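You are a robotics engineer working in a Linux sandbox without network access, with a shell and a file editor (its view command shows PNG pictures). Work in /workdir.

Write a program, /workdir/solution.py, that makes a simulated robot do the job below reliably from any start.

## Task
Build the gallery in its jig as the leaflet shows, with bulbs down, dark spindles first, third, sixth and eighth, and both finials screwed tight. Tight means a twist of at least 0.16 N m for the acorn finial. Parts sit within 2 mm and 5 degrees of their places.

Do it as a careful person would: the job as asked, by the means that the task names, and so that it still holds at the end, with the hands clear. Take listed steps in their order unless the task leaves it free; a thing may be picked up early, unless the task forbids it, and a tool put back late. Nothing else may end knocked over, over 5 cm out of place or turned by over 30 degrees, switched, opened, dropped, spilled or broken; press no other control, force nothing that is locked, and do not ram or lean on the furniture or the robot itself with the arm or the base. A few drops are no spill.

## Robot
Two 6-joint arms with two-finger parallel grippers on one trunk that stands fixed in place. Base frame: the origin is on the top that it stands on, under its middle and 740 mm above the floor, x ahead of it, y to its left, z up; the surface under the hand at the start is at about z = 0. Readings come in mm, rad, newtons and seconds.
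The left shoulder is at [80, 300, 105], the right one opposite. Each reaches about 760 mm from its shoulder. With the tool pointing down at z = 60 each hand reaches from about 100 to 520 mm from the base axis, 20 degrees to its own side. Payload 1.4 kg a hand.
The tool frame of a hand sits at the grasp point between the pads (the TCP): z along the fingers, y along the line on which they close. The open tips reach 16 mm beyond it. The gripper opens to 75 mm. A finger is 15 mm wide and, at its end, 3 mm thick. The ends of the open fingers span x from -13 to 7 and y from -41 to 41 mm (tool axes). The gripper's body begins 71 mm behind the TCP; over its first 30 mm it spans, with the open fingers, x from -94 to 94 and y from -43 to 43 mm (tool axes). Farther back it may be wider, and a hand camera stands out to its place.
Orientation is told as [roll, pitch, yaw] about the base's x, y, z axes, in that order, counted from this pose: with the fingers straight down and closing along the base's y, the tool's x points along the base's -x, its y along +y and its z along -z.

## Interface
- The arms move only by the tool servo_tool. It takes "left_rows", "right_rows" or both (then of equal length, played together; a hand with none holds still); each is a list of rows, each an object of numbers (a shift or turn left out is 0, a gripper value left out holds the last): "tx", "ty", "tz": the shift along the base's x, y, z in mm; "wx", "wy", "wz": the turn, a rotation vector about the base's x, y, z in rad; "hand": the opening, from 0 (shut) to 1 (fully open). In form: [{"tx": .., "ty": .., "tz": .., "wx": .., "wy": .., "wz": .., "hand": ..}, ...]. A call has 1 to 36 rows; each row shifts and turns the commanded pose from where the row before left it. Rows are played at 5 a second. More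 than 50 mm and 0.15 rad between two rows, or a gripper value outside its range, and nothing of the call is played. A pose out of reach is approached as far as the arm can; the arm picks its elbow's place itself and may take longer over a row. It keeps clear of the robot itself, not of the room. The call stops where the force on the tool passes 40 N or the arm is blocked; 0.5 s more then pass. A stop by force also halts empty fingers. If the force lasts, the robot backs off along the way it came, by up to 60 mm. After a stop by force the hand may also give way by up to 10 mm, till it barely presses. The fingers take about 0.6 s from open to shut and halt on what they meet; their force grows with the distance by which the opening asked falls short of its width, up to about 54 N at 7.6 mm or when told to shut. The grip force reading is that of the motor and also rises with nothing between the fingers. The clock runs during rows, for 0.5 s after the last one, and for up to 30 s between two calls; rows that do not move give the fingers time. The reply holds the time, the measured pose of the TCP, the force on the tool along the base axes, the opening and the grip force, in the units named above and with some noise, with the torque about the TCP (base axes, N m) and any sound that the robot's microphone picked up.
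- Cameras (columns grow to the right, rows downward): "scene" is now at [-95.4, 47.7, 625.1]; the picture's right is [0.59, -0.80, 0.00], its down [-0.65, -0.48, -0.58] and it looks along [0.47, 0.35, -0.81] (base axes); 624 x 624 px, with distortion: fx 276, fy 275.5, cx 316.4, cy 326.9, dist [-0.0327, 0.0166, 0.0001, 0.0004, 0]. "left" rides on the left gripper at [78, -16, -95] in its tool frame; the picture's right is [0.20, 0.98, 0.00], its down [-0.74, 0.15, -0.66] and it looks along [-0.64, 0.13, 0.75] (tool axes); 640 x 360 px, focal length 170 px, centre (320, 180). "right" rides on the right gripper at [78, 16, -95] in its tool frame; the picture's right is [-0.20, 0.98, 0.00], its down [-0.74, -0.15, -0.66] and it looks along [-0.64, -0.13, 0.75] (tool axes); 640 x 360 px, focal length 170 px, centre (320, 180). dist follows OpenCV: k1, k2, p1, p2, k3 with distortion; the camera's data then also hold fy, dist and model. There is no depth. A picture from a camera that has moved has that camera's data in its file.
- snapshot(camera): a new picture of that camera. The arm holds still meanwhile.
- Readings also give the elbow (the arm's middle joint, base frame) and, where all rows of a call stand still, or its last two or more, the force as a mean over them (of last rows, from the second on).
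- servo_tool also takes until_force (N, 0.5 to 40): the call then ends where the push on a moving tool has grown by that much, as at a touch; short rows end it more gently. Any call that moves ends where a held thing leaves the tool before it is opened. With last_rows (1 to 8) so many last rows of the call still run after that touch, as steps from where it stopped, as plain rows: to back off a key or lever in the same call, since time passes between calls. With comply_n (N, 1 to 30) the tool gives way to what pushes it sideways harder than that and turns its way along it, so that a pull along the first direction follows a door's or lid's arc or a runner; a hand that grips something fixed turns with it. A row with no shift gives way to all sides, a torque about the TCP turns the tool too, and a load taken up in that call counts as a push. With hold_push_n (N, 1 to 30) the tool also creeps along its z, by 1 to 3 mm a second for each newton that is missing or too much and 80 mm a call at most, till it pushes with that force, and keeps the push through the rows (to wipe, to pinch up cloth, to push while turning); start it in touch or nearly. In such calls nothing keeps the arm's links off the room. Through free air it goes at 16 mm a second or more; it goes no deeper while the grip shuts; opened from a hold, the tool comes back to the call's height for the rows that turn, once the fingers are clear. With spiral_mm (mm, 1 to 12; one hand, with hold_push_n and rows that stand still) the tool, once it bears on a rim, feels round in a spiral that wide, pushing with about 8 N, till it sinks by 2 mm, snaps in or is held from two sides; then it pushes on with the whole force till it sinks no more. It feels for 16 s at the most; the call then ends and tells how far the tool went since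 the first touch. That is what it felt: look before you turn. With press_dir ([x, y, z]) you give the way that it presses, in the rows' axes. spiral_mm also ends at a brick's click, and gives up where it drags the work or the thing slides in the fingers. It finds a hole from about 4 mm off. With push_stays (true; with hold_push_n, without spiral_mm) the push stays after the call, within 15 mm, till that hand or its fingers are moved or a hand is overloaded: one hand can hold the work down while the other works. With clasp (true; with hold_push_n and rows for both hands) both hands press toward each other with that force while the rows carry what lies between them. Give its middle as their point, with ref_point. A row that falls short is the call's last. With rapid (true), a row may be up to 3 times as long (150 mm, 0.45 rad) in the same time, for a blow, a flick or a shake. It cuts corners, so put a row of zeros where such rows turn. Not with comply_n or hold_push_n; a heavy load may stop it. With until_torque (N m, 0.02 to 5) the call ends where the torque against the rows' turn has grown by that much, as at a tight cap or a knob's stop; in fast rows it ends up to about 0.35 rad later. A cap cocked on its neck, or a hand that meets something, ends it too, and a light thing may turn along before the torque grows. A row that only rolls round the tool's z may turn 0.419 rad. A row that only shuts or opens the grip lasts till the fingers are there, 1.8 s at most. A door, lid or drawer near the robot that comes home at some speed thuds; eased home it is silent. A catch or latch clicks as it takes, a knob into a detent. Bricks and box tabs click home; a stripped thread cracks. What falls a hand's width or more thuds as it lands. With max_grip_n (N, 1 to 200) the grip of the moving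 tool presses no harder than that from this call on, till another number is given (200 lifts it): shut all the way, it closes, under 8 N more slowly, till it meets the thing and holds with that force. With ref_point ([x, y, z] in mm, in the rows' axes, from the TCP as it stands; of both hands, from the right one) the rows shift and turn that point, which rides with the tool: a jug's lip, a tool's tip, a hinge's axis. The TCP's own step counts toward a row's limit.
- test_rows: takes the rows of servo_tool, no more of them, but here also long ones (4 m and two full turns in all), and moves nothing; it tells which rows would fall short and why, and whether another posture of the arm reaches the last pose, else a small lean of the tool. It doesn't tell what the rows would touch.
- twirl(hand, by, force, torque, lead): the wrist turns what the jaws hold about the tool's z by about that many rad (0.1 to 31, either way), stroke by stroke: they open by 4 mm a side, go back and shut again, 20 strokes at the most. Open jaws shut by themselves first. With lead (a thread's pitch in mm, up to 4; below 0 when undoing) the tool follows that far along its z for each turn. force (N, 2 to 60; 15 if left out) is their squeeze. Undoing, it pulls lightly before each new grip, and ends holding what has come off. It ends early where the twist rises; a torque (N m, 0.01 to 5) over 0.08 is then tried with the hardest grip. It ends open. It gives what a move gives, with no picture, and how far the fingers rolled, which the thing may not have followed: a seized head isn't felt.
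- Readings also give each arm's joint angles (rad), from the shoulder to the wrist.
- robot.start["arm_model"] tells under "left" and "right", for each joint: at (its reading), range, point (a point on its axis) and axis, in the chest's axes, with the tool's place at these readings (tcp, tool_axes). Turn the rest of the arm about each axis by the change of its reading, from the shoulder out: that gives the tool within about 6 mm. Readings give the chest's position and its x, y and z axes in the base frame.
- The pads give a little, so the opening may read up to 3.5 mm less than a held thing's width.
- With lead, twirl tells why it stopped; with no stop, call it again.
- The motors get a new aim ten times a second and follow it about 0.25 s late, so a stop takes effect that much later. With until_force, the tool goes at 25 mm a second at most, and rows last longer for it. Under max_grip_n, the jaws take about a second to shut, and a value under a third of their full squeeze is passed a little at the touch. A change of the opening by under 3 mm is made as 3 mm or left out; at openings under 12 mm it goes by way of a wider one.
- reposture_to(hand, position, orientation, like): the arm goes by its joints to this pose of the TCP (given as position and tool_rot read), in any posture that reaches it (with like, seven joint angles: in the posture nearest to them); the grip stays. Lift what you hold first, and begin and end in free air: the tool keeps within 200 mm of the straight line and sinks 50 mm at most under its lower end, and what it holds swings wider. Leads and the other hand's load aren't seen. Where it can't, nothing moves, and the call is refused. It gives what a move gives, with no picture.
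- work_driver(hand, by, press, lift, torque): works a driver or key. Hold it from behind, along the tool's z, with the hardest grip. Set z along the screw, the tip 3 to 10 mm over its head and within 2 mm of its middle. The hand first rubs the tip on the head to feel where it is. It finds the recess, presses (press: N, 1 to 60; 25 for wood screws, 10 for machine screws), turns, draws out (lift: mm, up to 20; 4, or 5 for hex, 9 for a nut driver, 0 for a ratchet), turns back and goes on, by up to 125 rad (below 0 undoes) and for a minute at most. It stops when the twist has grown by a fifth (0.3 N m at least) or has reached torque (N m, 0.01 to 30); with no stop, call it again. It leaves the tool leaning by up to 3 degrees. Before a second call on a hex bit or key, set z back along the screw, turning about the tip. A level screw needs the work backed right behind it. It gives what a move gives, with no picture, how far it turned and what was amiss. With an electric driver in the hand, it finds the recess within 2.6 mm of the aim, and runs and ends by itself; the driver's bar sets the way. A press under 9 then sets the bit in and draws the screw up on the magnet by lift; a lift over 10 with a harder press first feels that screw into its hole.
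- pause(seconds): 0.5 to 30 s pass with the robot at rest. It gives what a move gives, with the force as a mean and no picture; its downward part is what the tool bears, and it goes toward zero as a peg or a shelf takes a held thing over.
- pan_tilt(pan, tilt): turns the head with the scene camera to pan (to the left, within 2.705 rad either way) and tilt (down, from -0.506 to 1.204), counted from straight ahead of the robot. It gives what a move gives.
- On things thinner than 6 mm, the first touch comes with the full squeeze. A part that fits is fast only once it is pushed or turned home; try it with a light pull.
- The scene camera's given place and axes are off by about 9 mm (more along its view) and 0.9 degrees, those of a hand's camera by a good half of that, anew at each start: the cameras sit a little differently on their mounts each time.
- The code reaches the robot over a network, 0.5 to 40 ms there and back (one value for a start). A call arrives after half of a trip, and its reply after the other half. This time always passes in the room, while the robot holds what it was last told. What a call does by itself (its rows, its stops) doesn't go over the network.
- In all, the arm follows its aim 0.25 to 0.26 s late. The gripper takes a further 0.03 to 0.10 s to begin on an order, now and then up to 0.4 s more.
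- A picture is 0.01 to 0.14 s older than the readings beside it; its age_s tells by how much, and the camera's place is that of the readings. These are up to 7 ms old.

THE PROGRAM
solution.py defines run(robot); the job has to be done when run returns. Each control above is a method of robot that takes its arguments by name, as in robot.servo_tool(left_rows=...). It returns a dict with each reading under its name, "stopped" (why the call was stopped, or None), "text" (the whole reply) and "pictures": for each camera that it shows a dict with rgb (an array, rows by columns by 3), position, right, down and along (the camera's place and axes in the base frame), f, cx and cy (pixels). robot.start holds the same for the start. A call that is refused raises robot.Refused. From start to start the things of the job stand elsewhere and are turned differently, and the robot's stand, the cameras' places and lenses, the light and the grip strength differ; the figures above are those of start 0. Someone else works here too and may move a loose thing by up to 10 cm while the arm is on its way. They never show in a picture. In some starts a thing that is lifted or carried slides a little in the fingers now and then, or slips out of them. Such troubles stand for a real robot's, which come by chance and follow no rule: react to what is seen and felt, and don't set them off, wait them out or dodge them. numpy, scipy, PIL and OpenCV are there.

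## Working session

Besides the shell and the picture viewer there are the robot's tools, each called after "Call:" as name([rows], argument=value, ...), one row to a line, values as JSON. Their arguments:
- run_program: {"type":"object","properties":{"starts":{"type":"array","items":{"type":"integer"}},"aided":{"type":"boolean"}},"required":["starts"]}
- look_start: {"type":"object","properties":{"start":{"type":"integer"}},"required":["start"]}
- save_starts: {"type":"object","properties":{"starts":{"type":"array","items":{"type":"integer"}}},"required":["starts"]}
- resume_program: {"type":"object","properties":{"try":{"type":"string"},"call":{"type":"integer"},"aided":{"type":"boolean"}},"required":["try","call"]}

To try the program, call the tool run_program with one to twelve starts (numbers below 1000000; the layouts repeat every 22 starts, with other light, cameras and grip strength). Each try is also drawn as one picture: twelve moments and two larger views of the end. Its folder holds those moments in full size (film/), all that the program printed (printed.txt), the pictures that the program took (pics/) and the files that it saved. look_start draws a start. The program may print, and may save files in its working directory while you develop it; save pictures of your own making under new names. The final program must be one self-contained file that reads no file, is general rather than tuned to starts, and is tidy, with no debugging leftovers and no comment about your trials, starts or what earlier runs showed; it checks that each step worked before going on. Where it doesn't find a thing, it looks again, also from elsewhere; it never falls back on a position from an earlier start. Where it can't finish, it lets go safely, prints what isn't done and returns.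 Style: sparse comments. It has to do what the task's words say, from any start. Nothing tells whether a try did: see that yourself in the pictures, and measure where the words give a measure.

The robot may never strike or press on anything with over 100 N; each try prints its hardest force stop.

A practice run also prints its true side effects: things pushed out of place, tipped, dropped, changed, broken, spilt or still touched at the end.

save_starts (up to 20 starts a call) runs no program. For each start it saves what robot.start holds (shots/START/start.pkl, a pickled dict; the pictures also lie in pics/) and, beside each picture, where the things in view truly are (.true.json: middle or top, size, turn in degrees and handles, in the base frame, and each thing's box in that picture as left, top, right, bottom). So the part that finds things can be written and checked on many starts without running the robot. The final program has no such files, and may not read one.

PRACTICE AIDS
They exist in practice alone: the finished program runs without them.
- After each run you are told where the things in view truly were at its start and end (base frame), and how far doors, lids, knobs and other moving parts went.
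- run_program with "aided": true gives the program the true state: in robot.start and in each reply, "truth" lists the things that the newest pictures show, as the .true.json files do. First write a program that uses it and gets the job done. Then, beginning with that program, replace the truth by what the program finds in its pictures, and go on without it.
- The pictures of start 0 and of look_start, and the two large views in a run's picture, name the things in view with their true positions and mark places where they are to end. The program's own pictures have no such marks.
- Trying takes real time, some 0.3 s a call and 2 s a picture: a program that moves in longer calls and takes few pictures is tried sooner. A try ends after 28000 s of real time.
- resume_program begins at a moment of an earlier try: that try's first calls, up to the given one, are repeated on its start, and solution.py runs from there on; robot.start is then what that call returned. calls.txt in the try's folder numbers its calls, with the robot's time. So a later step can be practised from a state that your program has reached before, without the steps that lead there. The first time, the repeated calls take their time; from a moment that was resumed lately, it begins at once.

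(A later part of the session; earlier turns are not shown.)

```bash
cd /workdir && python dev/brief.py 045 | cut -c1-420; ls runs/045_start403 | head -40; ls runs/045_start403/film
```

```text
== 045_start400
 survey  call 48 t 149 fo t10 p10 l9 LEFT 2.8 m91; sp t20 p4 l5 m92; sp t10 p4 l5 m86; sp t10 p4 l5 m91; sp t20 p4 l5 m91; sp t20 p4 l5 m90; sp t10 p5 l5 m97; sp t20 p6 l6 m92; sp t30 p4 l6 m94; po~ t50 p30 l10 m63; po t20 p17 l5 m76; INSPECT n11 max 0.7 1.0 to t10 p7 l5 m85;
 fi t30 b-0.1 p5 l5 m97; left tilt 10 span 3.30 tw 0.12 0.27 0.36 0.40
 fi t40 b0.5 p6 l5 m87; left tilt 0 span 4.05 tw 0.16 0.23 0.32 0.40 INSPECT n14 max 0.5 1.2
== 045_start401
 survey  call 48 t 144 fo t0 p5 l7 m94; sp t20 p4 l5 m95; sp t10 p4 l5 m90; sp t20
  ! [138] stopped: stopped in row 6 (left hand): the held thing left the tool; the commanded pose is now the measured one
  ! [138] heard: thud
  ! Trying again: the spindle has slipped out of the fingers.
 sp~ t-100 STOP p2 l4 m80; sp~ t60 STOP
  ! VERIFY spindle False 0.48
  ! Trying again: the spindle is not where it was.
 sp~ t70 STOP p5 l5 m96; sp t10 p4 l5 m93; sp t10 p4 l5 m82; sp t10 p6 l6 m89; sp t10 p4 l5 m95; sp t20 p4 l5 m89; sp t30 p4 l5 m96; po t20 p19 l6 m83; po t30 p18 l6 m71; INSPECT n11 max 0.7 0.6 to t10 p7 l5 m82;
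 fi t30 b-0.5 p4 l5 m95; left tilt 0 span 3.30 tw 0.11 0.27 0.30 0.44
 fi t30 b0.3 p5 l6 m84; left tilt 10 span 2.70 tw 0.12 0.28 0.35 0.38 INSPECT n14 max 0.8 0.7
== 045_start402
 survey  call 53 t 162 fo t10 p9 l8 m95; sp t20 p4 l5 m90; sp t20 p4 l5 m90; sp t10 p5 l5 m95; sp t20 p4 l5 m92; sp t20 p4 l5 m91; sp t20 p4 l5 m93; sp t20 p4 l5 m89; sp t30 p4 l5 m89; po t20 p19 l7 m83; po t30 p19 l6 m79; INSPECT n11 max 0.8 1.2 to t10 p7 l5 m88;
 fi t30 b0.2 p4 l5 m94; left tilt 10 span 3.30 tw 0.26 0.24 0.34 0.37
 fi~ t130 STOP p2 l4 m62;
 fi~ t70 b0.4 p6 l5 m86; left tilt 0 span 4.05 tw 0.10 0.18 0.30 0.41 INSPECT n14 max 0.8 1.0
== 045_start403
 survey  call 48 t 150 fo t0 p4 l6 m92; sp t20 p4 l5 m86; sp t10 p4 l5 m66; sp t10 p4 l5 m79; sp t10 p4 l5 m73; sp t10 p4 l5 m88; sp t10 p4 l5 m89; sp t10 p4 l5 m85; sp t20 p4 l5 m91; po t30 p20 l6 m88; po~ t-50 p53 l21 LEFT 79.0 m23; INSPECT n11 max 0.8 1.3 to t10
  ! VERIFY top rail True 0.88
 p8 l8 m88;
 fi~ t-110 STOP p2 l4 m92;
 fi~ t70 b-1.5 p6 l5 m87; left tilt 0 span 4.20 tw 0.28 0.27 0.37 0.44
 fi~ t140 STOP p2 l4 m92;
 fi~ t50 b-1.3 p22 l11 m79; left tilt 0 span 4.05 tw 0.31 0.36 0.39 0.46
  ! VERIFY spindle True 0.81
  ! VERIFY post True 0.96
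 INSPECT n14 max 1.3 1.0
== 045_start404
 survey  call 53 t 157 fo t0 p6 l7 m95; sp t10 p5 l5 m89; sp t20 p6 l6 m94; sp t20 p4 l5 m91; sp t20 p4 l5 m94; sp t20 p5 l6 m93; sp t20 p4 l5 m92; sp t20 p5 l5 m92; sp t30 p4 l5 m93; po t20 p16 l5 m79; po t50 p20 l6 m76; INSPECT n11 max 0.9 0.7 to t10 p7 l5 m86;
 fi t40 b1.0 p6 l5 m93; left tilt 10 span 2.85 tw 0.05 0.24 0.28 0.41
 fi t40 b0.4 p6 l5 m89; left tilt 10 span 3.15 tw 0.26 0.22 0.44 0.44 INSPECT n14 max 0.7 1.0
== 045_start405
 survey  call 48 t 148 fo t0 p4 l6 m97; sp t20 p4 l5 m92; sp t10 p4 l5 m91; sp t10 p6 l6 m91; sp t10 p4 l5 m85; sp t10 p4 l5 m88; sp t10 p4 l5 m95; sp t10 p4 l5 m96; sp t20 p4 l5 m96; po t20 p16 l5 m89; po t20 p19 l5 m69; INSPECT n11 max 0.7 1.3 to t0 p7 l5 m76;
 fi t20 b-0.2 p4 l5 m88; left tilt 0 span 4.20 tw 0.15 0.25 0.34 0.40
 fi t30 b0.4 p4 l5 m93; left tilt 0 span 4.20 tw 0.21 0.27 0.39 0.36 INSPECT n14 max 0.9 1.5
== 045_start406
 survey  call 51 t 151 fo t10
  ! [63] stopped: stopped in row 1 (left hand): the held thing left the tool; the commanded pose is now the measured one
  ! Trying again: the foot rail has slipped out of the fingers.
 fo t10 p11 l10 LEFT 6.6 m97; sp t10 p5 l5 m89; sp t20 p4 l5 m86; sp t10 p5 l5 m92; sp t20 p4 l5 m85; sp t20 p5 l5 m90; sp t20 p4 l5 m94; sp t20 p5 l5 m89; sp t30 p4 l5 m95; po~ t50 p19 l6 m71; po t30 p19 l5 m75; INSPECT n11 max 0.9 0.8 to t10 p7 l5 m77;
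 fi t30 b-0.3 p5 l5 m97; left tilt 10 span 2.70 tw 0.19 0.30 0.32 0.38
 fi t40 b0.7 p10 l6 m86; left tilt 10 span 2.85 tw 0.16 0.25 0.32 0.43 INSPECT n14 max 0.9 1.1
== 045_start407
 survey  call 48 t 153 fo t10 p5 l7 m91; sp t20 p5 l5 m83; sp t20 p4 l5 m87; sp t20 p4 l5 m80; sp t20 p5 l6 m91; sp t20 p6 l6 m92; sp t10 p4 l5 m90; sp t20 p4 l5 m91; sp t20 p5 l5 m92; po t30 p20 l5 m77; po t30 p18 l5 m74; INSPECT n11 max 1.0 0.8 to t10 p6 l5 m80;
 fi t30 b1.6 p13 l12 m89; left tilt 20 span 2.55 tw 0.26 0.33 0.38 0.43
 fi t20 b-0.1 p6 l7 m89; left tilt 0 span 3.15 tw 0.24 0.32 0.32 0.47 INSPECT n14 max 0.9 1.4
== 045_start408
 survey  call 48 t 153 fo t10 p10 l9 LEFT 3.5 m94; sp t30 p4 l5 m97; sp t40 p7 l6 m79; sp t30 p6 l6 m93; sp t40 p5 l5 m93; sp t40 p9 l5 m88; sp t30 p6 l5 m87; sp t50 p4 l5 m97; sp t40 p5 l5 m96; po t30 p32 l7 m84; po t20 p17 l5 m73; INSPECT n11 max 0.9 0.9 to t20 p7 l5 m68;
 fi t30 b1.5 p11 l10 m83; left tilt 20 span 1.95 tw 0.25 0.33 0.33 0.38
 fi t20
  ! VERIFY finial False 0.12
  ! Trying again: the finial is not where it was.
 fi t20 b1.3 p6 l7 m83; left tilt 0 span 4.20 tw 0.25 0.24 0.36 0.43 INSPECT n14 max 1.3 1.1
== 045_start409
 survey  call 51 t 160 fo t0 p5 l6 m91; sp t0 p4 l5 m84; sp t10 p5 l5 m89; sp t10 p4 l5 m93; sp t10 p4 l5 m83; sp t20 p4 l5 m90; sp t10 p4 l5 m92; sp t20 p6 l6 m88; sp t30 p4 l5 m95; po t20 p17 l6 m78; po t20 p15 l5 m70; INSPECT n11 max 0.9 1.6 to t10
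  ! VERIFY top rail True 0.71
 p13 l10 LEFT 3.4 m71;
 fi t30 b-1.0 p4 l5 m78; left tilt 0 span 4.20 tw 0.23 0.26 0.36 0.42
 fi t40 b2.0 p4 l5 m78; left tilt 0 span 4.20 tw 0.10 0.11 0.31 0.34 INSPECT n14 max 0.9 1.4
== 045_start410
 survey  call 53 t 154 fo t10 p11 l10 LEFT 6.7 m97; sp t20 p4 l5 m99; sp t20 p4 l5 m93; sp t10 p4 l5 m96; sp t20 p4 l5 m92; sp t20 p5 l6 m97; sp t20 p4 l5 m95; sp t20 p4 l5 m92; sp t30 p4 l5 m91; po t20 p16 l6 LEFT 1.7 m79; po t50 p26 l7 m68; INSPECT n11 max 0.6 1.5 to t10 p8 l6 m96;
 fi t40 b0.5 p5 l5 m98; left tilt 10 span 2.85 tw 0.09 0.15 0.39 0.34
 fi t40 b1.4 p8 l6 m88; left tilt 10 span 3.15 tw 0.37 0.28 0.31 0.42 INSPECT n14 max 1.1 1.3
calls.txt
end_post_1.pkl
end_post_2.pkl
film
film.png
finial_1.pkl
finial_2.pkl
foot_rail.pkl
log.txt
ov001.jpg
ov002.jpg
ov003.jpg
ov004.jpg
ov005.jpg
ov006.jpg
ov007.jpg
ov008.jpg
ov009.jpg
ov010.jpg
ov011.jpg
ov012.jpg
ov013.jpg
ov014.jpg
ov015.jpg
ov016.jpg
ov017.jpg
ov018.jpg
ov019.jpg
ov020.jpg
ov021.jpg
ov022.jpg
ov023.jpg
ov024.jpg
ov025.jpg
ov026.jpg
ov027.jpg
ov028.jpg
ov029.jpg
ov030.jpg
ov031.jpg
00_0s.png
01_35s.png
02_118s.png
03_202s.png
04_252s.png
05_349s.png
06_432s.png
07_592s.png
08_728s.png
09_999s.png
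10_1168s.png
11_1364s.png
```

View /workdir/runs/045_start403/film.png

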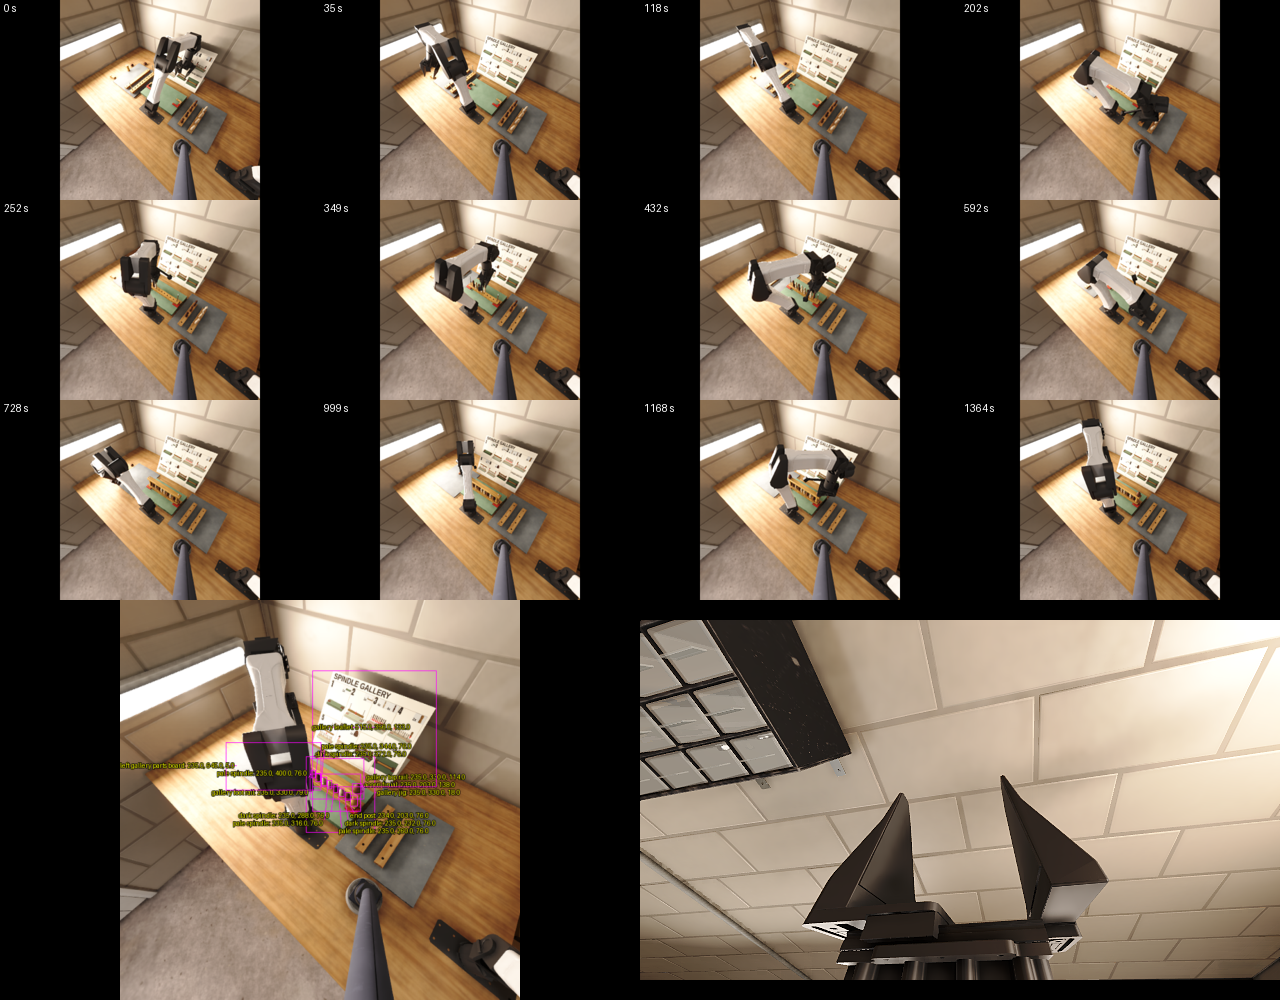

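```bash
cd /workdir && grep -n "PLAN\|LETGO\|CHECKPOINT\|VERIFY\|INSPECT" runs/045_start403/log.txt | sed -n 28,70p | cut -c1-220; tail -30 runs/045_start403/log.txt | cut -c1-220; tail -8 runs/045_start403/calls.txt | cut -c1-300
```

```text
153:CHECKPOINT spindle 1 call 285 t 443
154:PLAN post [230. 787.  40.] lean 1 left tilt 30 cost 0.4 z [ 0.18  0.48 -0.86] yz 0.00 direct 0.1s
181:LETGO post left -0.2 [ 0.36 -0.2   0.01] match 0.88
182:CHECKPOINT end post 2 call 332 t 493
183:PLAN post [ 77. 836.  11.] lean 91 left tilt -50 cost 2.9 z [-0.11  0.64 -0.76] yz 0.00 direct 0.2s
268:LETGO post left 79.0 [0.31 0.21 0.01] match 0.23
269:CHECKPOINT end post 1 call 426 t 610
273:INSPECT fl 0.3 0.5 | s1 0.3 -1.2 | s2 0.7 -0.9 | s3 0.6 -1.3 | s4 0.5 -1.2 | s5 0.7 -0.8 | s6 0.5 -1.2 | s7 0.4 -0.3 | s8 0.4 -0.6 | e1 0.1 0.4 | e2 0.8 -1.0 | tl - | f1 - | f2 -
274:PLAN top rail [213. 631.  17.] lean 0 left tilt 10 cost 0.0 z [ 0.17  0.   -0.98] yz -0.00 direct 0.0s
297:VERIFY top rail True 0.88
298:LETGO top rail left 1.2 [0.7  0.12 0.  ] match 0.88
299:CHECKPOINT top rail call 474 t 667
300:PLAN finial [408. 734.  12.] lean 112 left tilt -110 cost 3.0 z [ 0.02  0.24 -0.97] yz -0.23 STOP [164. 700.  23.] [-1.  0.  0.] 2.3s
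307:LETGO finial left 0.4 lost match 0.92
317:PLAN finial [144. 703.  21.] lean 109 left tilt 70 cost 2.8 z [ 0.63 -0.03 -0.78] yz 0.04 direct 0.2s
330:LETGO finial left -0.8 [0.04 0.66 0.  ] match 0.87
412:CHECKPOINT finial 2 call 671 t 978
413:PLAN finial [302. 828.  13.] lean 108 left tilt 140 cost 3.0 z [ 0.02  0.53 -0.85] yz -0.00 STOP [276. 649.  23.] [-0.87  0.5   0.  ] 1.9s
420:LETGO finial left 0.2 lost match 0.92
430:PLAN finial [263. 654.  23.] lean 88 left tilt 50 cost 1.0 z [ 0.53 -0.3  -0.79] yz 0.00 direct 0.3s
465:LETGO finial left -0.3 [0.59 0.27 0.01] match 0.79
550:CHECKPOINT finial 1 call 924 t 1336
555:VERIFY spindle True 0.81
559:VERIFY post True 0.96
560:INSPECT fl 0.3 0.4 | s1 0.2 -0.5 | s2 0.5 -0.6 | s3 0.4 -0.9 | s4 0.4 -0.9 | s5 0.6 -0.7 | s6 0.4 -1.0 | s7 0.5 -0.4 | s8 0.3 -0.6 | e1 0.5 0.7 | e2 0.7 -0.9 | tl 1.3 -0.3 | f1 1.1 0.1 | f2 0.7 0.7
   screw [899] az 5.43 twist 0.100 prev excess -0.022 z 0.51 lift -0.8 [-2.3  0.7 -0.3] 26.6 tips 4.4
   screw [900] az 5.15 twist 0.098 prev excess 0.025 z 0.47 lift -1.0 [-1.9  0.1  0.3] 26.6 tips 4.3
   screw [901] az 4.87 twist 0.018 prev excess 0.018 z 0.42 lift -1.1 [-2.1  1.5  1.3] 26.6 tips 4.1
   screw [902] az 4.59 twist 0.100 prev excess -0.051 z 0.38 lift -1.2 [-2.3 -0.5 -0.1] 26.6 tips 4.1
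   screw [903] az 4.31 twist 0.029 prev excess 0.022 z 0.33 lift -1.4 [-2.5  1.2  0.8] 26.6 tips 3.9
   screw [904] az 4.03 twist 0.109 prev excess -0.035 z 0.29 lift -1.5 [ 2.6 -2.7  4.9] 26.6 tips 3.9
   screw [905] az 3.75 twist 0.091 prev excess 0.030 z 0.24 lift -1.2 [ 3.6 -1.9  1.9] 26.6 tips 4.2
   screw [906] az 3.47 twist 0.031 prev excess 0.012 z 0.20 lift -1.2 [ 3.2 -0.8  2.6] 26.6 tips 4.0
   screw [907] az 3.19 twist 0.061 prev excess -0.048 z 0.15 lift -1.2 [ 2.1 -0.8  0.8] 26.6 tips 3.7
   screw [908] az 2.91 twist 0.068 prev excess -0.017 z 0.11 lift -1.3 [ 2.1 -3.3  1.7] 26.6 tips 3.9
   screw [909] az 2.63 twist 0.132 prev excess 0.010 z 0.06 lift -1.3 [ 0.8  0.8 -0.2] 26.6 tips 4.0
   screw [910] az 2.50 twist 0.179 prev excess 0.078 z 0.02 lift -1.5 [ 1.8 -2.4  2.9] 26.6 tips 3.9
   screw [911] az 2.39 twist 0.239 prev excess 0.101 z -0.00 lift -1.4 [ 1.7 -2.2  3.2] 26.6 tips 4.1
   screw [912] az 2.29 twist 0.310 prev excess 0.162 z -0.02 lift -1.3 [ 1.9 -1.7 -0.4] 26.6 tips 4.0
   screw [913] az 2.22 twist 0.360 prev excess 0.228 z -0.04 lift -1.5 [ 1.4 -2.2  1.5] 26.6 tips 4.0
  look 158 [916] t1328 [ 0.1  0.2  0.   0.7 -0.4  0.2] ji79 fo75 to58 po61 fi82 st98 le93 
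   screw [920] az 6.17 twist 0.390 prev excess 0.140 z -0.05 lift -0.5 [-3.  -0.6  0. ] 27.0 tips 4.8
   screw [921] az 6.10 twist 0.469 prev excess 0.340 z -0.06 lift -0.7 [-3.  -1.   0.3] 27.0 tips 4.7
  look 159 [924] t1336 [ 0.2 -0.  -0.2 -0.1  1.6  0.2] ji74 to77 po56 fi67 st100 le65 
CHECKPOINT finial 1 call 924 t 1336
  look 160 [927] t1342 [ 0.1  0.   0.1  0.  -2.5 -0.5] ji85 fo81 to80 po72 fi70 fi76 st94 sp71 sp68 sp45 sp82 sp95 sp18 le67 bo97 
  look 161 [929] t1345 [ 0.2 -0.1 -0.1 -0.6 -1.9 -2.8] ji92 fo91 to82 po46 po66 fi82 fi60 st93 sp89 sp53 sp78 sp82 sp59 sp81 sp92 sp57 le97 bo93 
  look 162 [931] t1347 [ 0.3  0.2 -0.1  1.7 -0.8 -1.4] ji61 fo73 to53 po42 fi75 sp55 sp70 sp71 sp73 sp86 sp100 le74 bo81 
  look 163 [933] t1350 [-0.  -0.1 -0.2  1.6 -0.1  4.3] ji73 fo71 to58 po62 po65 fi81 fi81 st95 sp92 sp80 sp80 sp87 sp84 sp92 sp70 sp81 le71 bo100 
VERIFY spindle True 0.81
  look 164 [936] t1354 [ 0.6  0.7 -0.4  1.5  0.7 -1.7] ji89 fo93 to83 po31 fi83 sp86 sp75 sp80 le77 bo98 
  look 165 [938] t1357 [ 0.3 -0.3 -0.4  1.1 -1.5  1.1] ji73 fo84 to76 po48 po61 fi71 fi62 st95 sp71 sp88 sp98 sp76 sp97 sp52 sp99 sp51 le76 bo92 
  look 166 [940] t1362 [-0.3  0.   0.3  1.9  0.2 -2.1] ji93 to51 po96 fi77 le68 bo98 
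VERIFY post True 0.96
INSPECT fl 0.3 0.4 | s1 0.2 -0.5 | s2 0.5 -0.6 | s3 0.4 -0.9 | s4 0.4 -0.9 | s5 0.6 -0.7 | s6 0.4 -1.0 | s7 0.5 -0.4 | s8 0.3 -0.6 | e1 0.5 0.7 | e2 0.7 -0.9 | tl 1.3 -0.3 | f1 1.1 0.1 | f2 0.7 0.7
934 1353.2 s servo_tool
935 1354.5 s servo_tool
936 1354.6 s snapshot
937 1357.2 s servo_tool
938 1357.3 s snapshot
939 1361.5 s servo_tool
940 1361.6 s snapshot
941 1364.0 s servo_tool
```

```bash
cd /workdir && cat src/i_hands.py
```

```text
# ---------------------------------------------------------------- taking and fitting

HOVER, FLEX, FAINT, HANGING = 14, 0.8, 0.55, 10


class Seat:
    """A place on a thing or on the table. What is put there first meets it by entry higher up, at the touch points."""

    def __init__(self, on, local, entry=0.0, touch=(0,)):
        self.on, self.local, self.entry, self.touch = on, local, entry, np.outer(touch, X)

    @property
    def T(self):
        return self.local if self.on is None else self.on.T @ self.local

    def over(self, arm, S, height, aside=0.0):
        """The tool's pose that has the held thing, turned by S, so high over this seat."""
        T = shifted(self.T @ S, Z * height + aside)
        return arm.eased(T @ inv(arm.held.T), T[:3, 3])

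    def misfit(self, thing):
        """How far a thing is beside and above this seat, and by how much it leans."""
        here = inv(self.T) @ thing.place
        points = carry(here, self.touch * np.sign(here[0, 0])) - self.touch
        return norm(points[:, :2]).max(), points[:, 2].max(), lean(here)

    def holds(self, thing):
        known = thing.T is not None and (self.on is None or self.on.T is not None)
        return known and thing.arm is None and np.less(self.misfit(thing), (3.5, 2.5, 0.08)).all()


def rise_over(thing, H):
    """How far the fingers have to rise from the grasp H to clear the thing."""
    near = carry(thing.place, thing.shape.cloud)
    near = near[norm((near - H[:3, 3])[:, :2]) < 50]
    return (near[:, 2].max() - carry(H, FINGER_TIP)[:, 2].min() + 8) / approach(H)[2]


def to_take(arm, room, thing, grip):
    """The cost of taking a thing with this grip, and the symmetry that goes with it. None where it can't be done."""
    poses = thing.T @ SYMMETRIES[thing.kind] @ grip.T
    rise = max(rise_over(thing, poses[poses[:, 2, 2].argmin()]), thing.sunk + HOVER)
    found = stance_for(arm, room, poses, grip.width + WIDE, (0, min(rise / 2, 15), rise))
    return found and (found[0], SYMMETRIES[thing.kind][found[1]])


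def to_fit(arm, room, kind, seat, grasp, width):
    """The same for putting a thing into a seat."""
    top = seat.entry + HOVER
    found = stance_for(arm, room, seat.T @ TURNS[kind] @ grasp, width + AJAR, (0, 15, top / 2, top), seat.T[:3, 3] + Z * seat.entry)
    return found and (found[0], TURNS[kind][found[1]])


def cheapest(options, count=1):
    return dict(sorted(options.items(), key=lambda item: item[1][0])[:count])


class Hands(Scout):
    """Takes things and puts them into their seats."""

    def takes(self, thing, ways, stand_in=None):
        """Those of the ways (arm, grip) in which a thing can be taken, with the cost added."""
        rooms = {arm: self.room(arm, thing, more=[stand_in or thing]) for arm in self.arms}
        found = {(arm, grip): to_take(arm, rooms[arm], stand_in or thing, grip) for arm, grip in ways}
        return {way: (ways[way][0] + take[0], take[1]) for way, take in found.items() if take}

    def fits(self, thing, seat, ways):
        rooms = {arm: self.room(arm, thing) for arm in self.arms}
        found = {(arm, grip): to_fit(arm, rooms[arm], thing.kind, seat, grip.T, grip.width) for arm, grip in ways}
        return {way: (ways[way][0] + fit[0], ways[way][1]) for way, fit in found.items() if fit}

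    def stops(self, thing):
        """Free places where a thing can be put down for a while."""
        known, kind = self.known(thing), thing.kind
        room, spots, ring = self.room(self.active, thing), [], spokes(12)
        for arm, bearing, radius in product(self.arms, np.arange(-1.2, 1.7, 0.15), (260, 310, 360, 410)):
            spot = base_of(arm.side) + turn(Z * bearing * arm.side)[:, 0] * radius
            patch = spot + np.vstack([ring * 25, ring * 50])
            heights = level(known, patch)
            if np.ptp(heights) == 0 and heights[0] < JIG_TOP and on_table(spot + ring * 90).all():
                spot[2] = heights[0]
                free = min(room.clearance(spot + ring * r + Z * r * 0.6, 0, r * 0.55) / r for r in (12, 30, 60, 100, 150))
                spots.append((abs(radius - 330) / 400 + norm(spot - thing.middle) / 1500 - 4 * free, spot))
        chosen = []
        for _, spot in sorted(spots, key=lambda s: s[0]):
            if len(chosen) < 5 and all(norm(spot - other) > 90 for other in chosen):
                chosen.append(spot)
        rests = [(rest, 12 if lean(rest) > 0.8 else 1) for rest in RESTS[kind][kind == 'spindle':2]] if kind in SMALL else [(pose(), 12)]
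        seats = [Seat(None, flat(*spot, 2 * np.pi * k / count) @ rest) for spot in chosen for rest, count in rests for k in range(count)]
        if kind == 'spindle':
            seats += [seat for stand in known if stand.kind == 'stand' for seat in rack(stand)]
        return [seat for seat in seats if room.clearance(carry(shifted(seat.T, Z * (seat.entry + 6)), thing.shape.cloud)) > 4]

    def plan(self, thing, seat, tried):
        """Arm, grip, symmetry and where to go: to the seat, or else to a stop where the thing can be taken anew."""
        def price(arm, grip):
            shunned = sum(2 * np.exp(-3 * abs(grip.tilt - g.tilt)) for a, g in tried[1:] if a is arm)
            return grip.cost + 1.5 * (arm is not self.active) + shunned

        ways = {way: (price(*way), None) for way in product(self.arms, GRIPS[thing.kind])}
        for limit in (1.5, np.inf):
            takes = self.takes(thing, {way: known for way, known in ways.items() if known[0] < limit})
            options = [(cost, *way, S, seat) for way, (cost, S) in self.fits(thing, seat, takes).items()]
            if any(option[0] < 4 for option in options):
                break
        if takes and not any(option[0] < 10 for option in options):
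            takes, onward = cheapest(takes, 10), cheapest(self.fits(thing, seat, ways), 24)
            for stop in self.stops(thing):
                for way, (cost, S) in cheapest(self.fits(thing, stop, takes)).items():
                    stand_in = Thing(thing.kind)
                    stand_in.T = stop.T
                    rest = min([again for again, _ in self.takes(thing, onward, stand_in).values()], default=50)
                    options.append((0.5 * cost + rest + 3, *way, S, stop))
        if not options:
            raise Trouble(f'there is no grasp for the {thing.kind}')
        return min(options, key=lambda option: option[0])[1:]

    def confirm(self, arm, thing):
        """Looks whether a thing is still where it is believed to be."""
        base = thing.base
        if base is thing and thing.kind not in LEVELS:
            self.world.loosen(thing, doubt(1.5, 0, 0, 0.005))
        self.look(arm)
        if base.kind in LEVELS and not self.shown(base):
            self.trace(base)
            raise Trouble(f'the {base.kind} had been moved')
        if thing.kind in GRIPS and arm.held is None and thing.match < GONE:
            here, width = arm.tool, arm.width
            if not self.verify(arm, thing):
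                raise Trouble(f'the {thing.kind} is not where it was')
            self.travel(arm, here, width)

    def verify(self, arm, thing):
        """Looks at a thing from up to three sides. One that is not there counts as lost."""
        sights = []
        for aside in (0, -0.9, 0.9):
            if self.peek(arm, thing.middle, [aside], 110 if thing.kind in SMALL else 190):
                sights.append((thing.match, thing.share))
                if thing.match > 0.7:
                    return True
        if rating(sights) < GONE and sum(share for _, share in sights) > 0.2:
            thing.lose()
            thing.blanks += (thing.last_seen,)
        return thing.T is not None

    def take(self, arm, thing, grip, S):
        def over(height):
            H = thing.T @ S @ grip.T
            H = shifted(H, approach(H) * height)
            return arm.eased(H, H[:3, 3])

        rise = rise_over(thing, over(0))
        headroom = carry(thing.T, thing.shape.cloud)[:, 2].max() + 25 - over(rise)[2, 3]
        if headroom > 30:
            self.travel(arm, arm.true(raised(arm.aim(over(rise)), arm.side, headroom))[0], grip.width + WIDE)
            self.confirm(arm, thing)
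        self.travel(arm, over(rise), grip.width + WIDE)
        self.confirm(arm, thing)
        if norm(gap(arm.tool, over(rise))[:3]) > 2.5:
            arm.go(over(rise))
        arm.steer(over(4), step=10)
        self.confirm(arm, thing)
        arm.settle(over(0))
        ideal, before, lift = inv(grip.T), arm.tool, max(thing.sunk + HOVER, 20)
        arm.grip(0)
        if not grip.feels(arm.width):
            arm.grip(grip.width + WIDE)
            arm.go(over(rise))
            self.verify(arm, thing)
            raise Trouble(f'the fingers have missed the {thing.kind}')
        T = nudged(ideal, gap(ideal, inv(before) @ thing.T @ S) * [1, 0, 1, 0, 1, 0])
        self.world.put(thing, T, np.diag(np.array([0.7, 0.4, 0.6, 0.01, 0.012, 0.01]) ** 2), arm=arm)
        arm.held, arm.hold, thing.sunk = thing, grip, 0
        H = shifted(arm.tool, Z * lift)
        arm.go(arm.eased(H, H[:3, 3]), step=8)

    def slacken(self, thing, slide, pivot):
        """Allows for a held thing having slid downward and pivoted between the pads."""
        M, down = lever(thing.T[:3, 3] - Z * 9), thing.arm.tool[2, :3] * [1, 0, 1]
        cov = np.diag(np.array([0.1 + slide / 6, 0.03, 0.1 + slide / 6, 0.002, 0.003 + pivot, 0.002]) ** 2)
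        cov[:3, :3] += np.outer(down, down) * slide ** 2
        self.world.loosen(thing, M @ cov @ M.T)

    def regard(self, arm):
        """Looks at the thing in the hand. Returns whether it has shifted there."""
        world, thing, view = self.world, arm.held, arm.snapshot()
        before, trials = world.remember(), []
        for slide, pivot, handicap in ((0, 0, 0), (4, 0, 0.13), (0, 0.15, 0.16), (8, 0.3, 0.2)):
            if not trials or max(trial[0] for trial in trials) < 0.75:
                world.recall(before)
                self.slacken(thing, slide, pivot)
                self.study(view)
                trials.append((thing.match - handicap, handicap > 0, world.remember()))
        _, shifted_in_hand, memory = max(trials, key=lambda trial: trial[0])
        world.recall(memory)
        return shifted_in_hand

    def fit(self, arm, seat):
        """Brings the held thing to a seat, feels it in, presses it home and lets go."""
        thing, grip, bias = arm.held, arm.hold, 0.0

        def over(height, aside=0.0):
            return seat.over(arm, S, height + bias, aside)

        def height():
            return carry(thing.place, thing.shape.middle)[2] - carry(seat.T, thing.shape.middle)[2] - bias

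        def press(to, aside):
            """Goes down to a height; where it lags, it pushes harder and makes up for the wrist's give."""
            T, push = over(to, aside), arm.allowance
            for _ in range(3):
                arm.go(nudged(T, push), step=2.5)
                if height() < max(to + 1.4, 1) or arm.force[2] > 7:
                    break
                push = push + gap(arm.tool, T) * [1, 1, 0, 1, 1, 1] - [0, 0, 2.5, 0, 0, 0]
            return height() - to

        for _ in range(3):
            found = to_fit(arm, self.room(arm), thing.kind, seat, inv(thing.T), grip.width)
            if not found:
                raise Trouble(f'the {thing.kind} is held badly')
            S = found[1]
            self.travel(arm, over(seat.entry + HOVER))
            if not self.regard(arm):
                break
        if seat.on is not None and not self.shown(seat.on.base):
            self.confirm(arm, seat.on)
        if 0 < seat.entry < 5:
            # So shallow an entry can only be told from a touch on the rim beside it.
            aside = unit(arm.tool[:3, 1] * [1, 1, 0]) * 6.5
            arm.steer(over(seat.entry + 4.5, aside), step=5)
            bias = np.clip(press(seat.entry - 4, aside) - 4 + FLEX, -2, 4)
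            arm.go(over(seat.entry + 8, aside), step=5)
        aside = np.zeros(3)
        for attempt in range(12 if seat.entry else 0):
            aside = spiral(attempt - 1) * 0.55
            arm.steer(over(seat.entry + 4.5, aside), step=5)
            self.regard(arm)
            for above in (3, 2, 1.8, 1.7, 1.6, 1.5):
                arm.steer(over(seat.entry + above, aside))
                beside = carry(thing.place, seat.touch) - carry(seat.T @ S, seat.touch) - aside
                if above < 3 and norm(beside[:, :2]).max() < 0.6:
                    break
            if press(seat.entry - 4, aside) < 1.4:
                break
            self.slacken(thing, max(abs(height() + FLEX - seat.entry) - 1, 0), 0.02 * (thing.kind != 'finial'))
            arm.go(over(seat.entry + 8, aside), step=5)
            if thing.match < FAINT:
                raise Trouble(f'the {thing.kind} is held badly')
        else:
            if seat.entry:
                arm.go(over(seat.entry + HOVER), step=5)
                raise Trouble(f'the {thing.kind} does not go in')
            arm.steer(over(3), step=5)
        snags, home = 0, -3.5 if seat.entry else -1.5
        while snags < 2 + seat.entry / 8:
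            goal = max(height() - 6, home)
            short = press(goal, aside)
            if (goal == home or snags) and height() < 1 + min(snags, 3):
                break
            if short > 2.5:
                snags += 1
                press(height() + 2, aside)
                self.slacken(thing, 0, 0.03)
                self.regard(arm)
                aside = spiral(snags - 1) * 0.5
        left = height()
        press(max(left + 1.5, -0.5), aside)
        self.let_go(arm, seat, S, left)

    def let_go(self, arm, seat, S, left):
        thing, H = arm.held, arm.tool
        H, arm.held = shifted(H, approach(H) * rise_over(thing, H)), None
        tilt, yaw = (0.02, 1e-4) if thing.kind in SMALL else (0.004, 0.004)
        cov = doubt(0.5, 1.5 + np.clip(left, 0, HANGING) / 2, tilt, yaw) if seat.entry else resting(thing.shape, seat.T, 2)
        self.world.put(thing, seat.T @ S, cov, on=seat.on)
        thing.sunk = seat.entry
        arm.grip(arm.hold.width + AJAR)
        arm.go(arm.eased(H, H[:3, 3]), step=10)
        self.look(arm)
        if not seat.entry:
            thing.lose()
        elif left > HANGING:
            self.seek_over(thing, seat, left)
        elif not (thing.match > SEEN and seat.holds(thing)):
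            self.verify(arm, thing)

    def seek_over(self, thing, seat, highest):
        """Looks whether a thing that came free so high over a seat has slid home, or hangs on its way there."""
        world, small = self.world, thing.kind in SMALL

        def hang(height):
            loose = min(height, 5) / thing.shape.radius / 2
            world.put(thing, shifted(seat.T, Z * height), doubt(0.6, 2, 0.01 + loose, 1e-4 if small else 0.004), on=seat.on)
            thing.sunk = seat.entry - height

        hang(highest)
        views = self.peek(self.active, thing.middle - Z * highest / 2, (-0.9, 0, 0.9), 130 if small else 190)
        thing.lose()
        trials = [(SEEN, world.remember())]
        for height in np.linspace(0, highest, int(highest / 5 + 1.5)):
            hang(height)
            score = rating(sight for view in views for sight in world.review(view, [thing]).values())
            if height == 0 or seat.misfit(thing)[1] > 4:
                trials.append((score - 0.05 * (height > 0), world.remember()))
            world.recall(trials[0][1])
        world.recall(max(trials, key=lambda trial: trial[0])[1])

    def recover(self, thing, seat):
        """Finds a lost thing: at its seat if it was lost there, else on the table."""
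        off = thing.last_seen - carry(seat.T, thing.shape.middle)
        if norm(off[:2]) < 15:
            self.seek_over(thing, seat, np.clip(off[2], 0, seat.entry))
        if thing.T is None:
            self.locate(thing)

    def set_down(self, arm):
        """Puts the held thing down at the best stop to which there is a way."""
        thing, room = arm.held, self.room(arm)
        fits = {stop: to_fit(arm, room, thing.kind, stop, inv(thing.T), arm.hold.width) for stop in self.stops(thing)}
        for stop, (_, S) in cheapest({stop: (fit[0] + 3 * lean(stop.T), fit[1]) for stop, fit in fits.items() if fit}, 12).items():
            if self.try_travel(arm, stop.over(arm, S, stop.entry + HOVER)):
                return self.fit(arm, stop)
        raise Trouble(f'there is no place to put the {thing.kind} down')

    def install(self, thing, seat):
        """Brings a thing into its seat, in as many goes as it takes."""
        setbacks, tried = [], []
        for _ in range(20):
            if seat.holds(thing):
                return
            try:
                if thing.T is None:
                    self.recover(thing, seat)
                elif thing.arm is None:
                    arm, grip, S, target = self.plan(thing, seat, tried)
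                    tried.append((arm, grip))
                    self.use(arm)
                    self.take(arm, thing, grip, S)
                    self.fit(arm, target)
                elif len(setbacks) % 2 and thing.match > FAINT:
                    self.fit(thing.arm, seat)
                else:
                    self.set_down(thing.arm)
            except Trouble as trouble:
                setbacks.append(str(trouble))
                if setbacks.count(str(trouble)) > 5:
                    raise
                print(f'Trying again: {trouble}.')
        raise Trouble(f'the {thing.kind} does not get into its place')


def spiral(k):
    return turn(Z * k * 2.4)[:, 0] * np.sqrt(k + 1) * (k > 0)


def rack(stand):
    return [Seat(stand, flat(x, y, RACK_TOP - TENON), TENON) for x, y in RACK_HOLES]
```

```bash
cd /workdir && cat src/j_builder.py src/z_run.py src/e_arm.py
```

```text
# ---------------------------------------------------------------- the job

DARK_PLACES = (0, 2, 5, 7)
THREAD, PITCH, TIGHT = 6.4, 1.0, 0.28
NOTCH, SKIM = 0.15, 2.5


class Step:
    """A seat and the parts that may go there. part is the one that sits there."""

    def __init__(self, name, parts, seat):
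        self.name, self.parts, self.seat, self.part = name, parts, seat, None


class Builder(Hands):
    """Builds the gallery in the leaflet's order."""

    def __init__(self, robot):
        super().__init__(robot)
        self.jig, self.foot, self.top = (self.new(kind) for kind in ('jig', 'foot rail', 'top rail'))
        self.posts, self.finials = ([self.new(kind) for _ in RODS] for kind in ('post', 'finial'))
        self.dark, self.pale, foot, rim = [], [], self.foot, FOOT_HIGH + POST_HIGH
        self.stages = [
            [Step('foot rail', [foot], Seat(self.jig, flat(0, 0, JIG_TOP), 9, RODS))],
            [Step(f'spindle {k + 1}', self.dark if k in DARK_PLACES else self.pale, Seat(foot, flat(x, 0, FOOT_HIGH - TENON), TENON))
             for k, x in enumerate(HOLES)],
            [Step(f'end post {k + 1}', self.posts, Seat(foot, flat(x, 0, FOOT_HIGH), ROD_HIGH - FOOT_HIGH)) for k, x in enumerate(RODS)],
            [Step('top rail', [self.top], Seat(foot, flat(0, 0, rim), ROD_HIGH - rim, RODS))],
            [Step(f'finial {k + 1}', self.finials, Seat(self.top, flat(x, 0, TOP_HIGH), ROD_HIGH - rim - TOP_HIGH))
             for k, x in enumerate(RODS)]]
        self.steps = sum(self.stages, [])

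    def survey(self):
        world, (left, right) = self.world, self.arms
        for arm in self.arms:
            arm.follow([raised(arm.q, arm.side, 40)])
        right.follow([joints(stance(right.side, *PARK['right']), right.side)])
        views, left.ready, stand = self.sweep(left), True, self.new('stand')
        self.find_from_above([self.jig, stand])
        sights = [world.review(view, self.known() + [None]) for view in views]
        for thing in (self.jig, stand):
            if rating(seen[thing] for seen in sights if thing in seen) < SEEN and not self.find(left, thing, views):
                self.locate(thing)
        spindles = [self.new('spindle') for _ in RACK_HOLES]
        for spindle, seat in zip(spindles, rack(stand)):
            world.put(spindle, seat.T, doubt(0.7, 0.3, 0.02, 1e-4), on=stand)
            spindle.sunk = seat.entry
        for view in views:
            world.review(view, spindles)
        sorted_out = self.sort_by_shade(spindles, views)
        self.find(left, self.new('leaflet'), views)
        if not self.find(left, self.foot, views):
            self.locate(self.foot)
        board = self.new('board')
        for thing in (self.top, board, *self.finials, *self.posts):
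            thing.last_seen = (self.foot if board.T is None else board).middle
            if not self.find(self.active, thing, views, around(thing.last_seen, 300)) and thing is not board:
                self.locate(thing)
        if not sorted_out and not self.sort_by_shade(spindles, self.peek(self.active, stand.middle, (-0.8, 0, 0.8), 170)):
            raise Trouble('dark and pale spindles cannot be told apart')

    def sort_by_shade(self, spindles, views):
        """Returns whether the views tell the dark spindles from the pale ones."""
        light = np.array([tone(views, carry(spindle.T, Z * 55))[0] for spindle in spindles])
        order, count = np.argsort(light), len(DARK_PLACES)
        self.dark[:], self.pale[:] = [spindles[k] for k in order[:count]], [spindles[k] for k in order[count:]]
        return light.min() > 0 and light[order[count]] > 1.2 * light[order[count - 1]]

    def stroke_for(self, finial, seat):
        """Arm, grip, and the first and last azimuth of the longest clockwise stroke that can be made on a finial."""
        best = (0,)
        for arm, grip in product(self.arms, GRIPS['finial'][:len(STEEP)]):
            room, first, before = self.room(arm, finial), None, None
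            for angle in np.arange(3 * np.pi, -np.pi, -NOTCH):
                H = seat.T @ flat(0, 0, SKIM, angle) @ grip.T
                q, up = arm.aim(H), arm.aim(shifted(H, Z * 10))
                if (min(leeway(q), leeway(up)) < 0.07 or q[2] < 0.7 or room.hand_clearance(H, arm.side, grip.width + WIDE) < 1
                        or arm_room(room, q, arm.side) < 1):
                    first = None
                    continue
                first, before = angle if first is None or np.abs(q - before).max() > 0.5 else first, q
                merit = (first - angle - 0.3) / (1 + grip.cost + (arm is not self.active))
                if merit > best[0]:
                    best = merit, arm, grip, first, angle
        if len(best) == 1:
            raise Trouble('the finial is out of reach for screwing')
        return best[1:]

    def screw(self, finial, seat):
        """Turns a finial down stroke by stroke, until the twist has grown by TIGHT over that of the free thread."""
        arm, grip, first, last = self.stroke_for(finial, seat)
        self.use(arm)

        def at(angle, lift=0.0, back=0.0):
            H = seat.T @ flat(0, 0, SKIM + lift, angle) @ grip.T @ pose(Z * -back / np.cos(grip.tilt))
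            return arm.eased(H, H[:3, 3])

        def swing_to(start, end, lift):
            angles = np.linspace(start, end, int(abs(end - start) / 0.142) + 2)[1:]
            if not arm.play([chain(arm.aim(at(angle, lift)), arm.side)[0] for angle in angles]):
                raise Trouble('the arm was stopped while screwing')
            return end

        rise, ajar = rise_over(finial, at(first)), grip.width + WIDE - 2
        self.travel(arm, at(first, back=rise), ajar)
        self.confirm(arm, finial)
        arm.go(at(first, 3), step=8)
        self.look(arm)
        angle, height, free, excess, tight = first, np.clip(seat.misfit(finial)[1], 0, THREAD), [], [0.0], False
        try:
            while height > -3 * PITCH and not tight:
                arm.settle(at(first))
                arm.grip(0)
                if not grip.feels(arm.width):
                    raise Trouble('the fingers have missed the finial')
                twists, lift, excess = [], -0.5, [min(excess[-1], TIGHT / 2)]
                while angle > last + 0.03 and not tight:
                    step = min(1.4 if height > 2 else np.interp(excess[-1], (0.06, 0.08, 0.25), (0.28, 0.12, 0.07)), angle - last)
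                    angle, drop = swing_to(angle, angle - step, lift), step / 2 / np.pi * PITCH
                    finial.T = shifted(finial.T, -Z * np.clip(seat.misfit(finial)[1], 0, drop))
                    height, lift = height - drop, np.clip(lift + 0.08 * (arm.force[2] - 2), -1.5, 2)
                    twist = arm.torque[2] + np.cross(arm.tool[:3, 3] - seat.T[:3, 3], arm.force)[2] / 1000
                    usual = [m for a, m in free if abs(a - angle) < 0.3] or [m for _, m in free] or [0.1]
                    twists.append((angle, twist))
                    excess.append(twist - np.median(usual))
                    tight = np.mean(excess[-2:]) > TIGHT
                free += twists if height > 1 or excess[-1] < 0.07 else []
                if not tight:
                    arm.grip(ajar)
                    angle = swing_to(angle, first, 3)
                    if not self.glance(arm, self.jig):
                        raise Trouble('the gallery has shifted')
        finally:
            arm.grip(ajar)
            arm.go(at(angle, back=rise), step=10)
            self.world.loosen(self.jig, doubt(1, 0, 0, 0.005))
            self.world.loosen(finial, doubt(0.2, 1 if tight else 4, 0.005, 0))
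        self.look(arm)
        return tight and (height < 1.5 or self.verify(arm, finial) and seat.holds(finial))

    def fasten(self, finial, seat):
        perch = Seat(seat.on, seat.local @ pose(Z * THREAD), seat.entry - THREAD)
        for _ in range(5):
            self.world.loosen(seat.on, doubt(0.7, 0.2, 0.002, 0.004))
            if finial.on is not seat.on:
                self.install(finial, perch)
            try:
                if self.screw(finial, seat):
                    return
            except Trouble as trouble:
                print(f'Trying again: {trouble}.')
        raise Trouble('a finial does not get tight')

    def complete(self, stage):
        """Takes the steps of a stage that are still open, from the jig's far end to its near end."""
        along = self.jig.T[:3, 0] * np.sign(self.jig.T[:3, 0] @ (self.jig.middle - base_of(1)))
        for step in sorted(stage, key=lambda step: -step.seat.T[:3, 3] @ along):
            if step.part is None:
                spare = [part for part in step.parts if all(part is not other.part for other in stage)]
                part = min(spare, key=lambda t: np.inf if t.T is None else norm(t.middle - base_of(self.active.side)))
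                (self.fasten if part.kind == 'finial' else self.install)(part, step.seat)
                step.part = part

    def inspect(self):
        """Looks the gallery over, and opens again the steps whose part is not in its seat on the foot rail."""
        arm, sighted = self.active, set()
        for x, aside in ((-70, -0.7), (0, 0), (70, 0.7)):
            self.peek(arm, carry(self.foot.T, (x, 0, 50)), [aside], 150)
            sighted |= {thing for thing in self.known() if thing.match > SEEN}
        for step in self.steps[1:]:
            part = step.part
            if part and not (part in sighted and step.seat.holds(part) or self.verify(arm, part) and step.seat.holds(part)):
                step.part = None

    def build(self):
        """What the top rail will close in is inspected before that goes on."""
        for stages in (self.stages[:3], self.stages):
            for stage in stages:
                self.complete(stage)
            self.inspect()

    def withdraw(self):
        """Puts down what is still held, and takes the hand away."""
        arm = self.active
        for _ in range(2):
            if arm.held is not None:
                with suppress(Trouble):
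                    self.set_down(arm)
        with suppress(Trouble):
            if arm.held is not None:
                arm.go(shifted(arm.tool, -Z * arm.tool[2, 3]), step=10, until_force=6)
                arm.held = None
                arm.grip(arm.width + AJAR)
        with suppress(Trouble):
            if not self.try_travel(arm, stance(arm.side, *PARK[arm.name])):
                arm.follow([raised(joints(arm.sent, arm.side), arm.side, 60)])


def run(robot):
    builder = Builder(robot)
    try:
        builder.survey()
        builder.build()
    except Trouble as trouble:
        print(f'Giving up: {trouble}.')
    finally:
        builder.withdraw()
    undone = [step.name for step in builder.steps if step.part is None]
    print(f'Not done: {", ".join(undone)}.' if undone else 'The gallery is built.')
# ---------------------------------------------------------------- moving an arm

ALLOWANCE = np.array([4, 4, 4, 0.02, 0.02, 0.025])
GRAIN = np.repeat([10, 10000], 3)  # the robot's steps to a mm and to a rad


class Trouble(Exception):
    """A step did not work."""


def glide(start, goal, step):
    """Poses on the straight way from start to goal."""
    twist = gap(start, goal)
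    count = int(max(norm(twist[:3]) / step, norm(twist[3:]) / min(0.146, step / 150))) + 1
    return [nudged(start, twist * (k + 1) / count) for k in range(count)]


class Arm(Body):
    """One arm. Poses given to it are true ones; it sends the readings that lead there."""

    def __init__(self, robot, world, name):
        super().__init__(1 if name == 'left' else -1)
        self.robot, self.world, self.name, self.held, self.hold = robot, world, name, None, None
        world.enlist(self, self.prior())
        self.read(robot.start)
        self.mount = inv(self.reading) @ View(robot.start['pictures'][name]).T
        self.sent, self.allowance, self.ready = self.reading, np.zeros(6), False

    def read(self, reply):
        roll, pitch, yaw = reply[self.name + '_tool_rot']
        self.reading = pose(reply[self.name + '_position'], turn(Z * yaw) @ turn(Y * pitch) @ turn(X * roll) @ DOWN)
        self.q, self.width = joints(self.reading, self.side), reply[self.name + '_grip_width']
        self.force = np.array(reply.get(self.name + '_mean force', reply[self.name + '_ft_force']))
        self.torque, self.reply = np.array(reply[self.name + '_wrist_torque']), reply

    def hulls(self):
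        return [on_finger(part, sign, self.width) for part in (FINGER_TIP, FINGER_ROOT) for sign in (-1, 1)] + [PALM]

    def play(self, poses, width=None, **options):
        """Plays poses of the readings' frame as rows. Returns whether all of them were played."""
        poses = [T for start, goal in zip([self.sent, *poses], poses) for T in glide(start, goal, 48)]
        for first in range(0, len(poses), 36):
            rows, moved, last, sense = [], 0.0, self.sent, self.sense
            for T in poses[first:first + 36]:
                q = joints(T, self.side)
                if leeway(q) < -0.08:
                    raise Trouble('a pose is out of reach')
                if leeway(q) < 0.01:
                    q = np.clip(q, LOW + 0.01, HIGH - 0.01)
                    T = chain(q, self.side)[0]
                twist = np.round(gap(last, T) * GRAIN) / GRAIN
                rows.append(dict(zip(('tx', 'ty', 'tz', 'wx', 'wy', 'wz'), twist.tolist())))
                if width is not None:
                    rows[-1]['hand'] = float(min(width / FULL_OPEN, 1))
                step = q - joints(last, self.side)
                last, sense, moved = nudged(last, twist), np.clip(sense + step / 0.004, -1, 1), moved + np.abs(step).max()
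            try:
                reply = self.robot.servo_tool(**{self.name + '_rows': rows}, **options)
            except self.robot.Refused as refusal:
                raise Trouble(f'a move was refused ({refusal})')
            self.read(reply)
            self.sent, self.sense = last, sense
            self.world.fade(self, 0.99 * np.exp(-moved / 0.5))
            stopped = reply['stopped'] or 'out of reach' in reply['text']
            if stopped:
                self.sent = self.reading
            if self.held is not None and self.width < 4:
                thing, self.held = self.held, None
                thing.lose()
                raise Trouble(f'the {thing.kind} has slipped out of the fingers')
            if stopped:
                return False
        return True

    def go(self, T, step=15, **options):
        return self.play(glide(self.sent, chain(self.aim(T), self.side)[0], step), **options)

    def follow(self, postures, pace=1.0, **options):
        """Moves through these postures, easing in and out."""
        ends = [joints(self.sent, self.side), *postures]
        path = np.vstack([np.linspace(a, b, 12, endpoint=False) for a, b in zip(ends, postures)] + [ends[-1]])
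        probe = [chain(q, self.side)[0] for q in path]
        steps = np.array([gap(a, b) for a, b in zip(probe, probe[1:])])
        rows = np.r_[0, np.cumsum(np.maximum(norm(steps[:, :3]) / 44, norm(steps[:, 3:]) / 0.135) / pace + 1e-9)]
        k = np.arange(int(rows[-1]) + 3)
        done = np.cumsum(np.minimum(np.minimum(k + 1, len(k) - k) / 3, 1))
        return self.play([chain([np.interp(s, rows, angles) for angles in path.T], self.side)[0]
                          for s in done * rows[-1] / done[-1]], **options)

    def eased(self, T, pivot):
        """T, leaning outward about the pivot as far as the wrist needs at that height."""
        for _ in range(5):
            T = about(pivot, np.cross(outward(T, self.side), Z) * max(0, self.aim(T)[3] - HIGH[3] + 0.035)) @ T
        return T

    def steer(self, T, **options):
        """Goes to T with the allowance for the joints' friction, and learns that anew."""
        ok = self.go(nudged(T, self.allowance), **options)
        miss = gap(self.tool, T)
        self.allowance = np.clip(self.allowance + 0.6 * miss, -ALLOWANCE, ALLOWANCE)
        return miss if ok else None

    def settle(self, T):
        for _ in range(3):
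            miss = self.steer(T)
            if miss is None or norm(miss[:3]) < 0.9:
                break

    def grip(self, width):
        self.play([self.sent] * (3 if width else 5), width)

    def relax(self):
        """In free air: takes up an offset between the poses sent and those reached."""
        self.allowance = np.zeros(6)
        if (np.abs(gap(self.sent, self.reading)) > ALLOWANCE).any():
            self.sent = self.reading

    def snapshot(self):
        return View(self.robot.snapshot(camera=self.name)['pictures'][self.name], self)

    def balls(self):
        """Centres and radii of balls that cover the whole arm."""
        T, points, axes = chain(self.q, self.side)
        centres, radii = arm_balls(points, axes, self.side)
        upper, hand = np.linspace(points[1], points[2], 5), carry(T, [(0, 0, -20), (-45, 0, -90), (45, 0, -90), (-44, 0, -150)])
        return np.vstack([centres, upper, hand]), np.r_[radii, [50] * 9]
```

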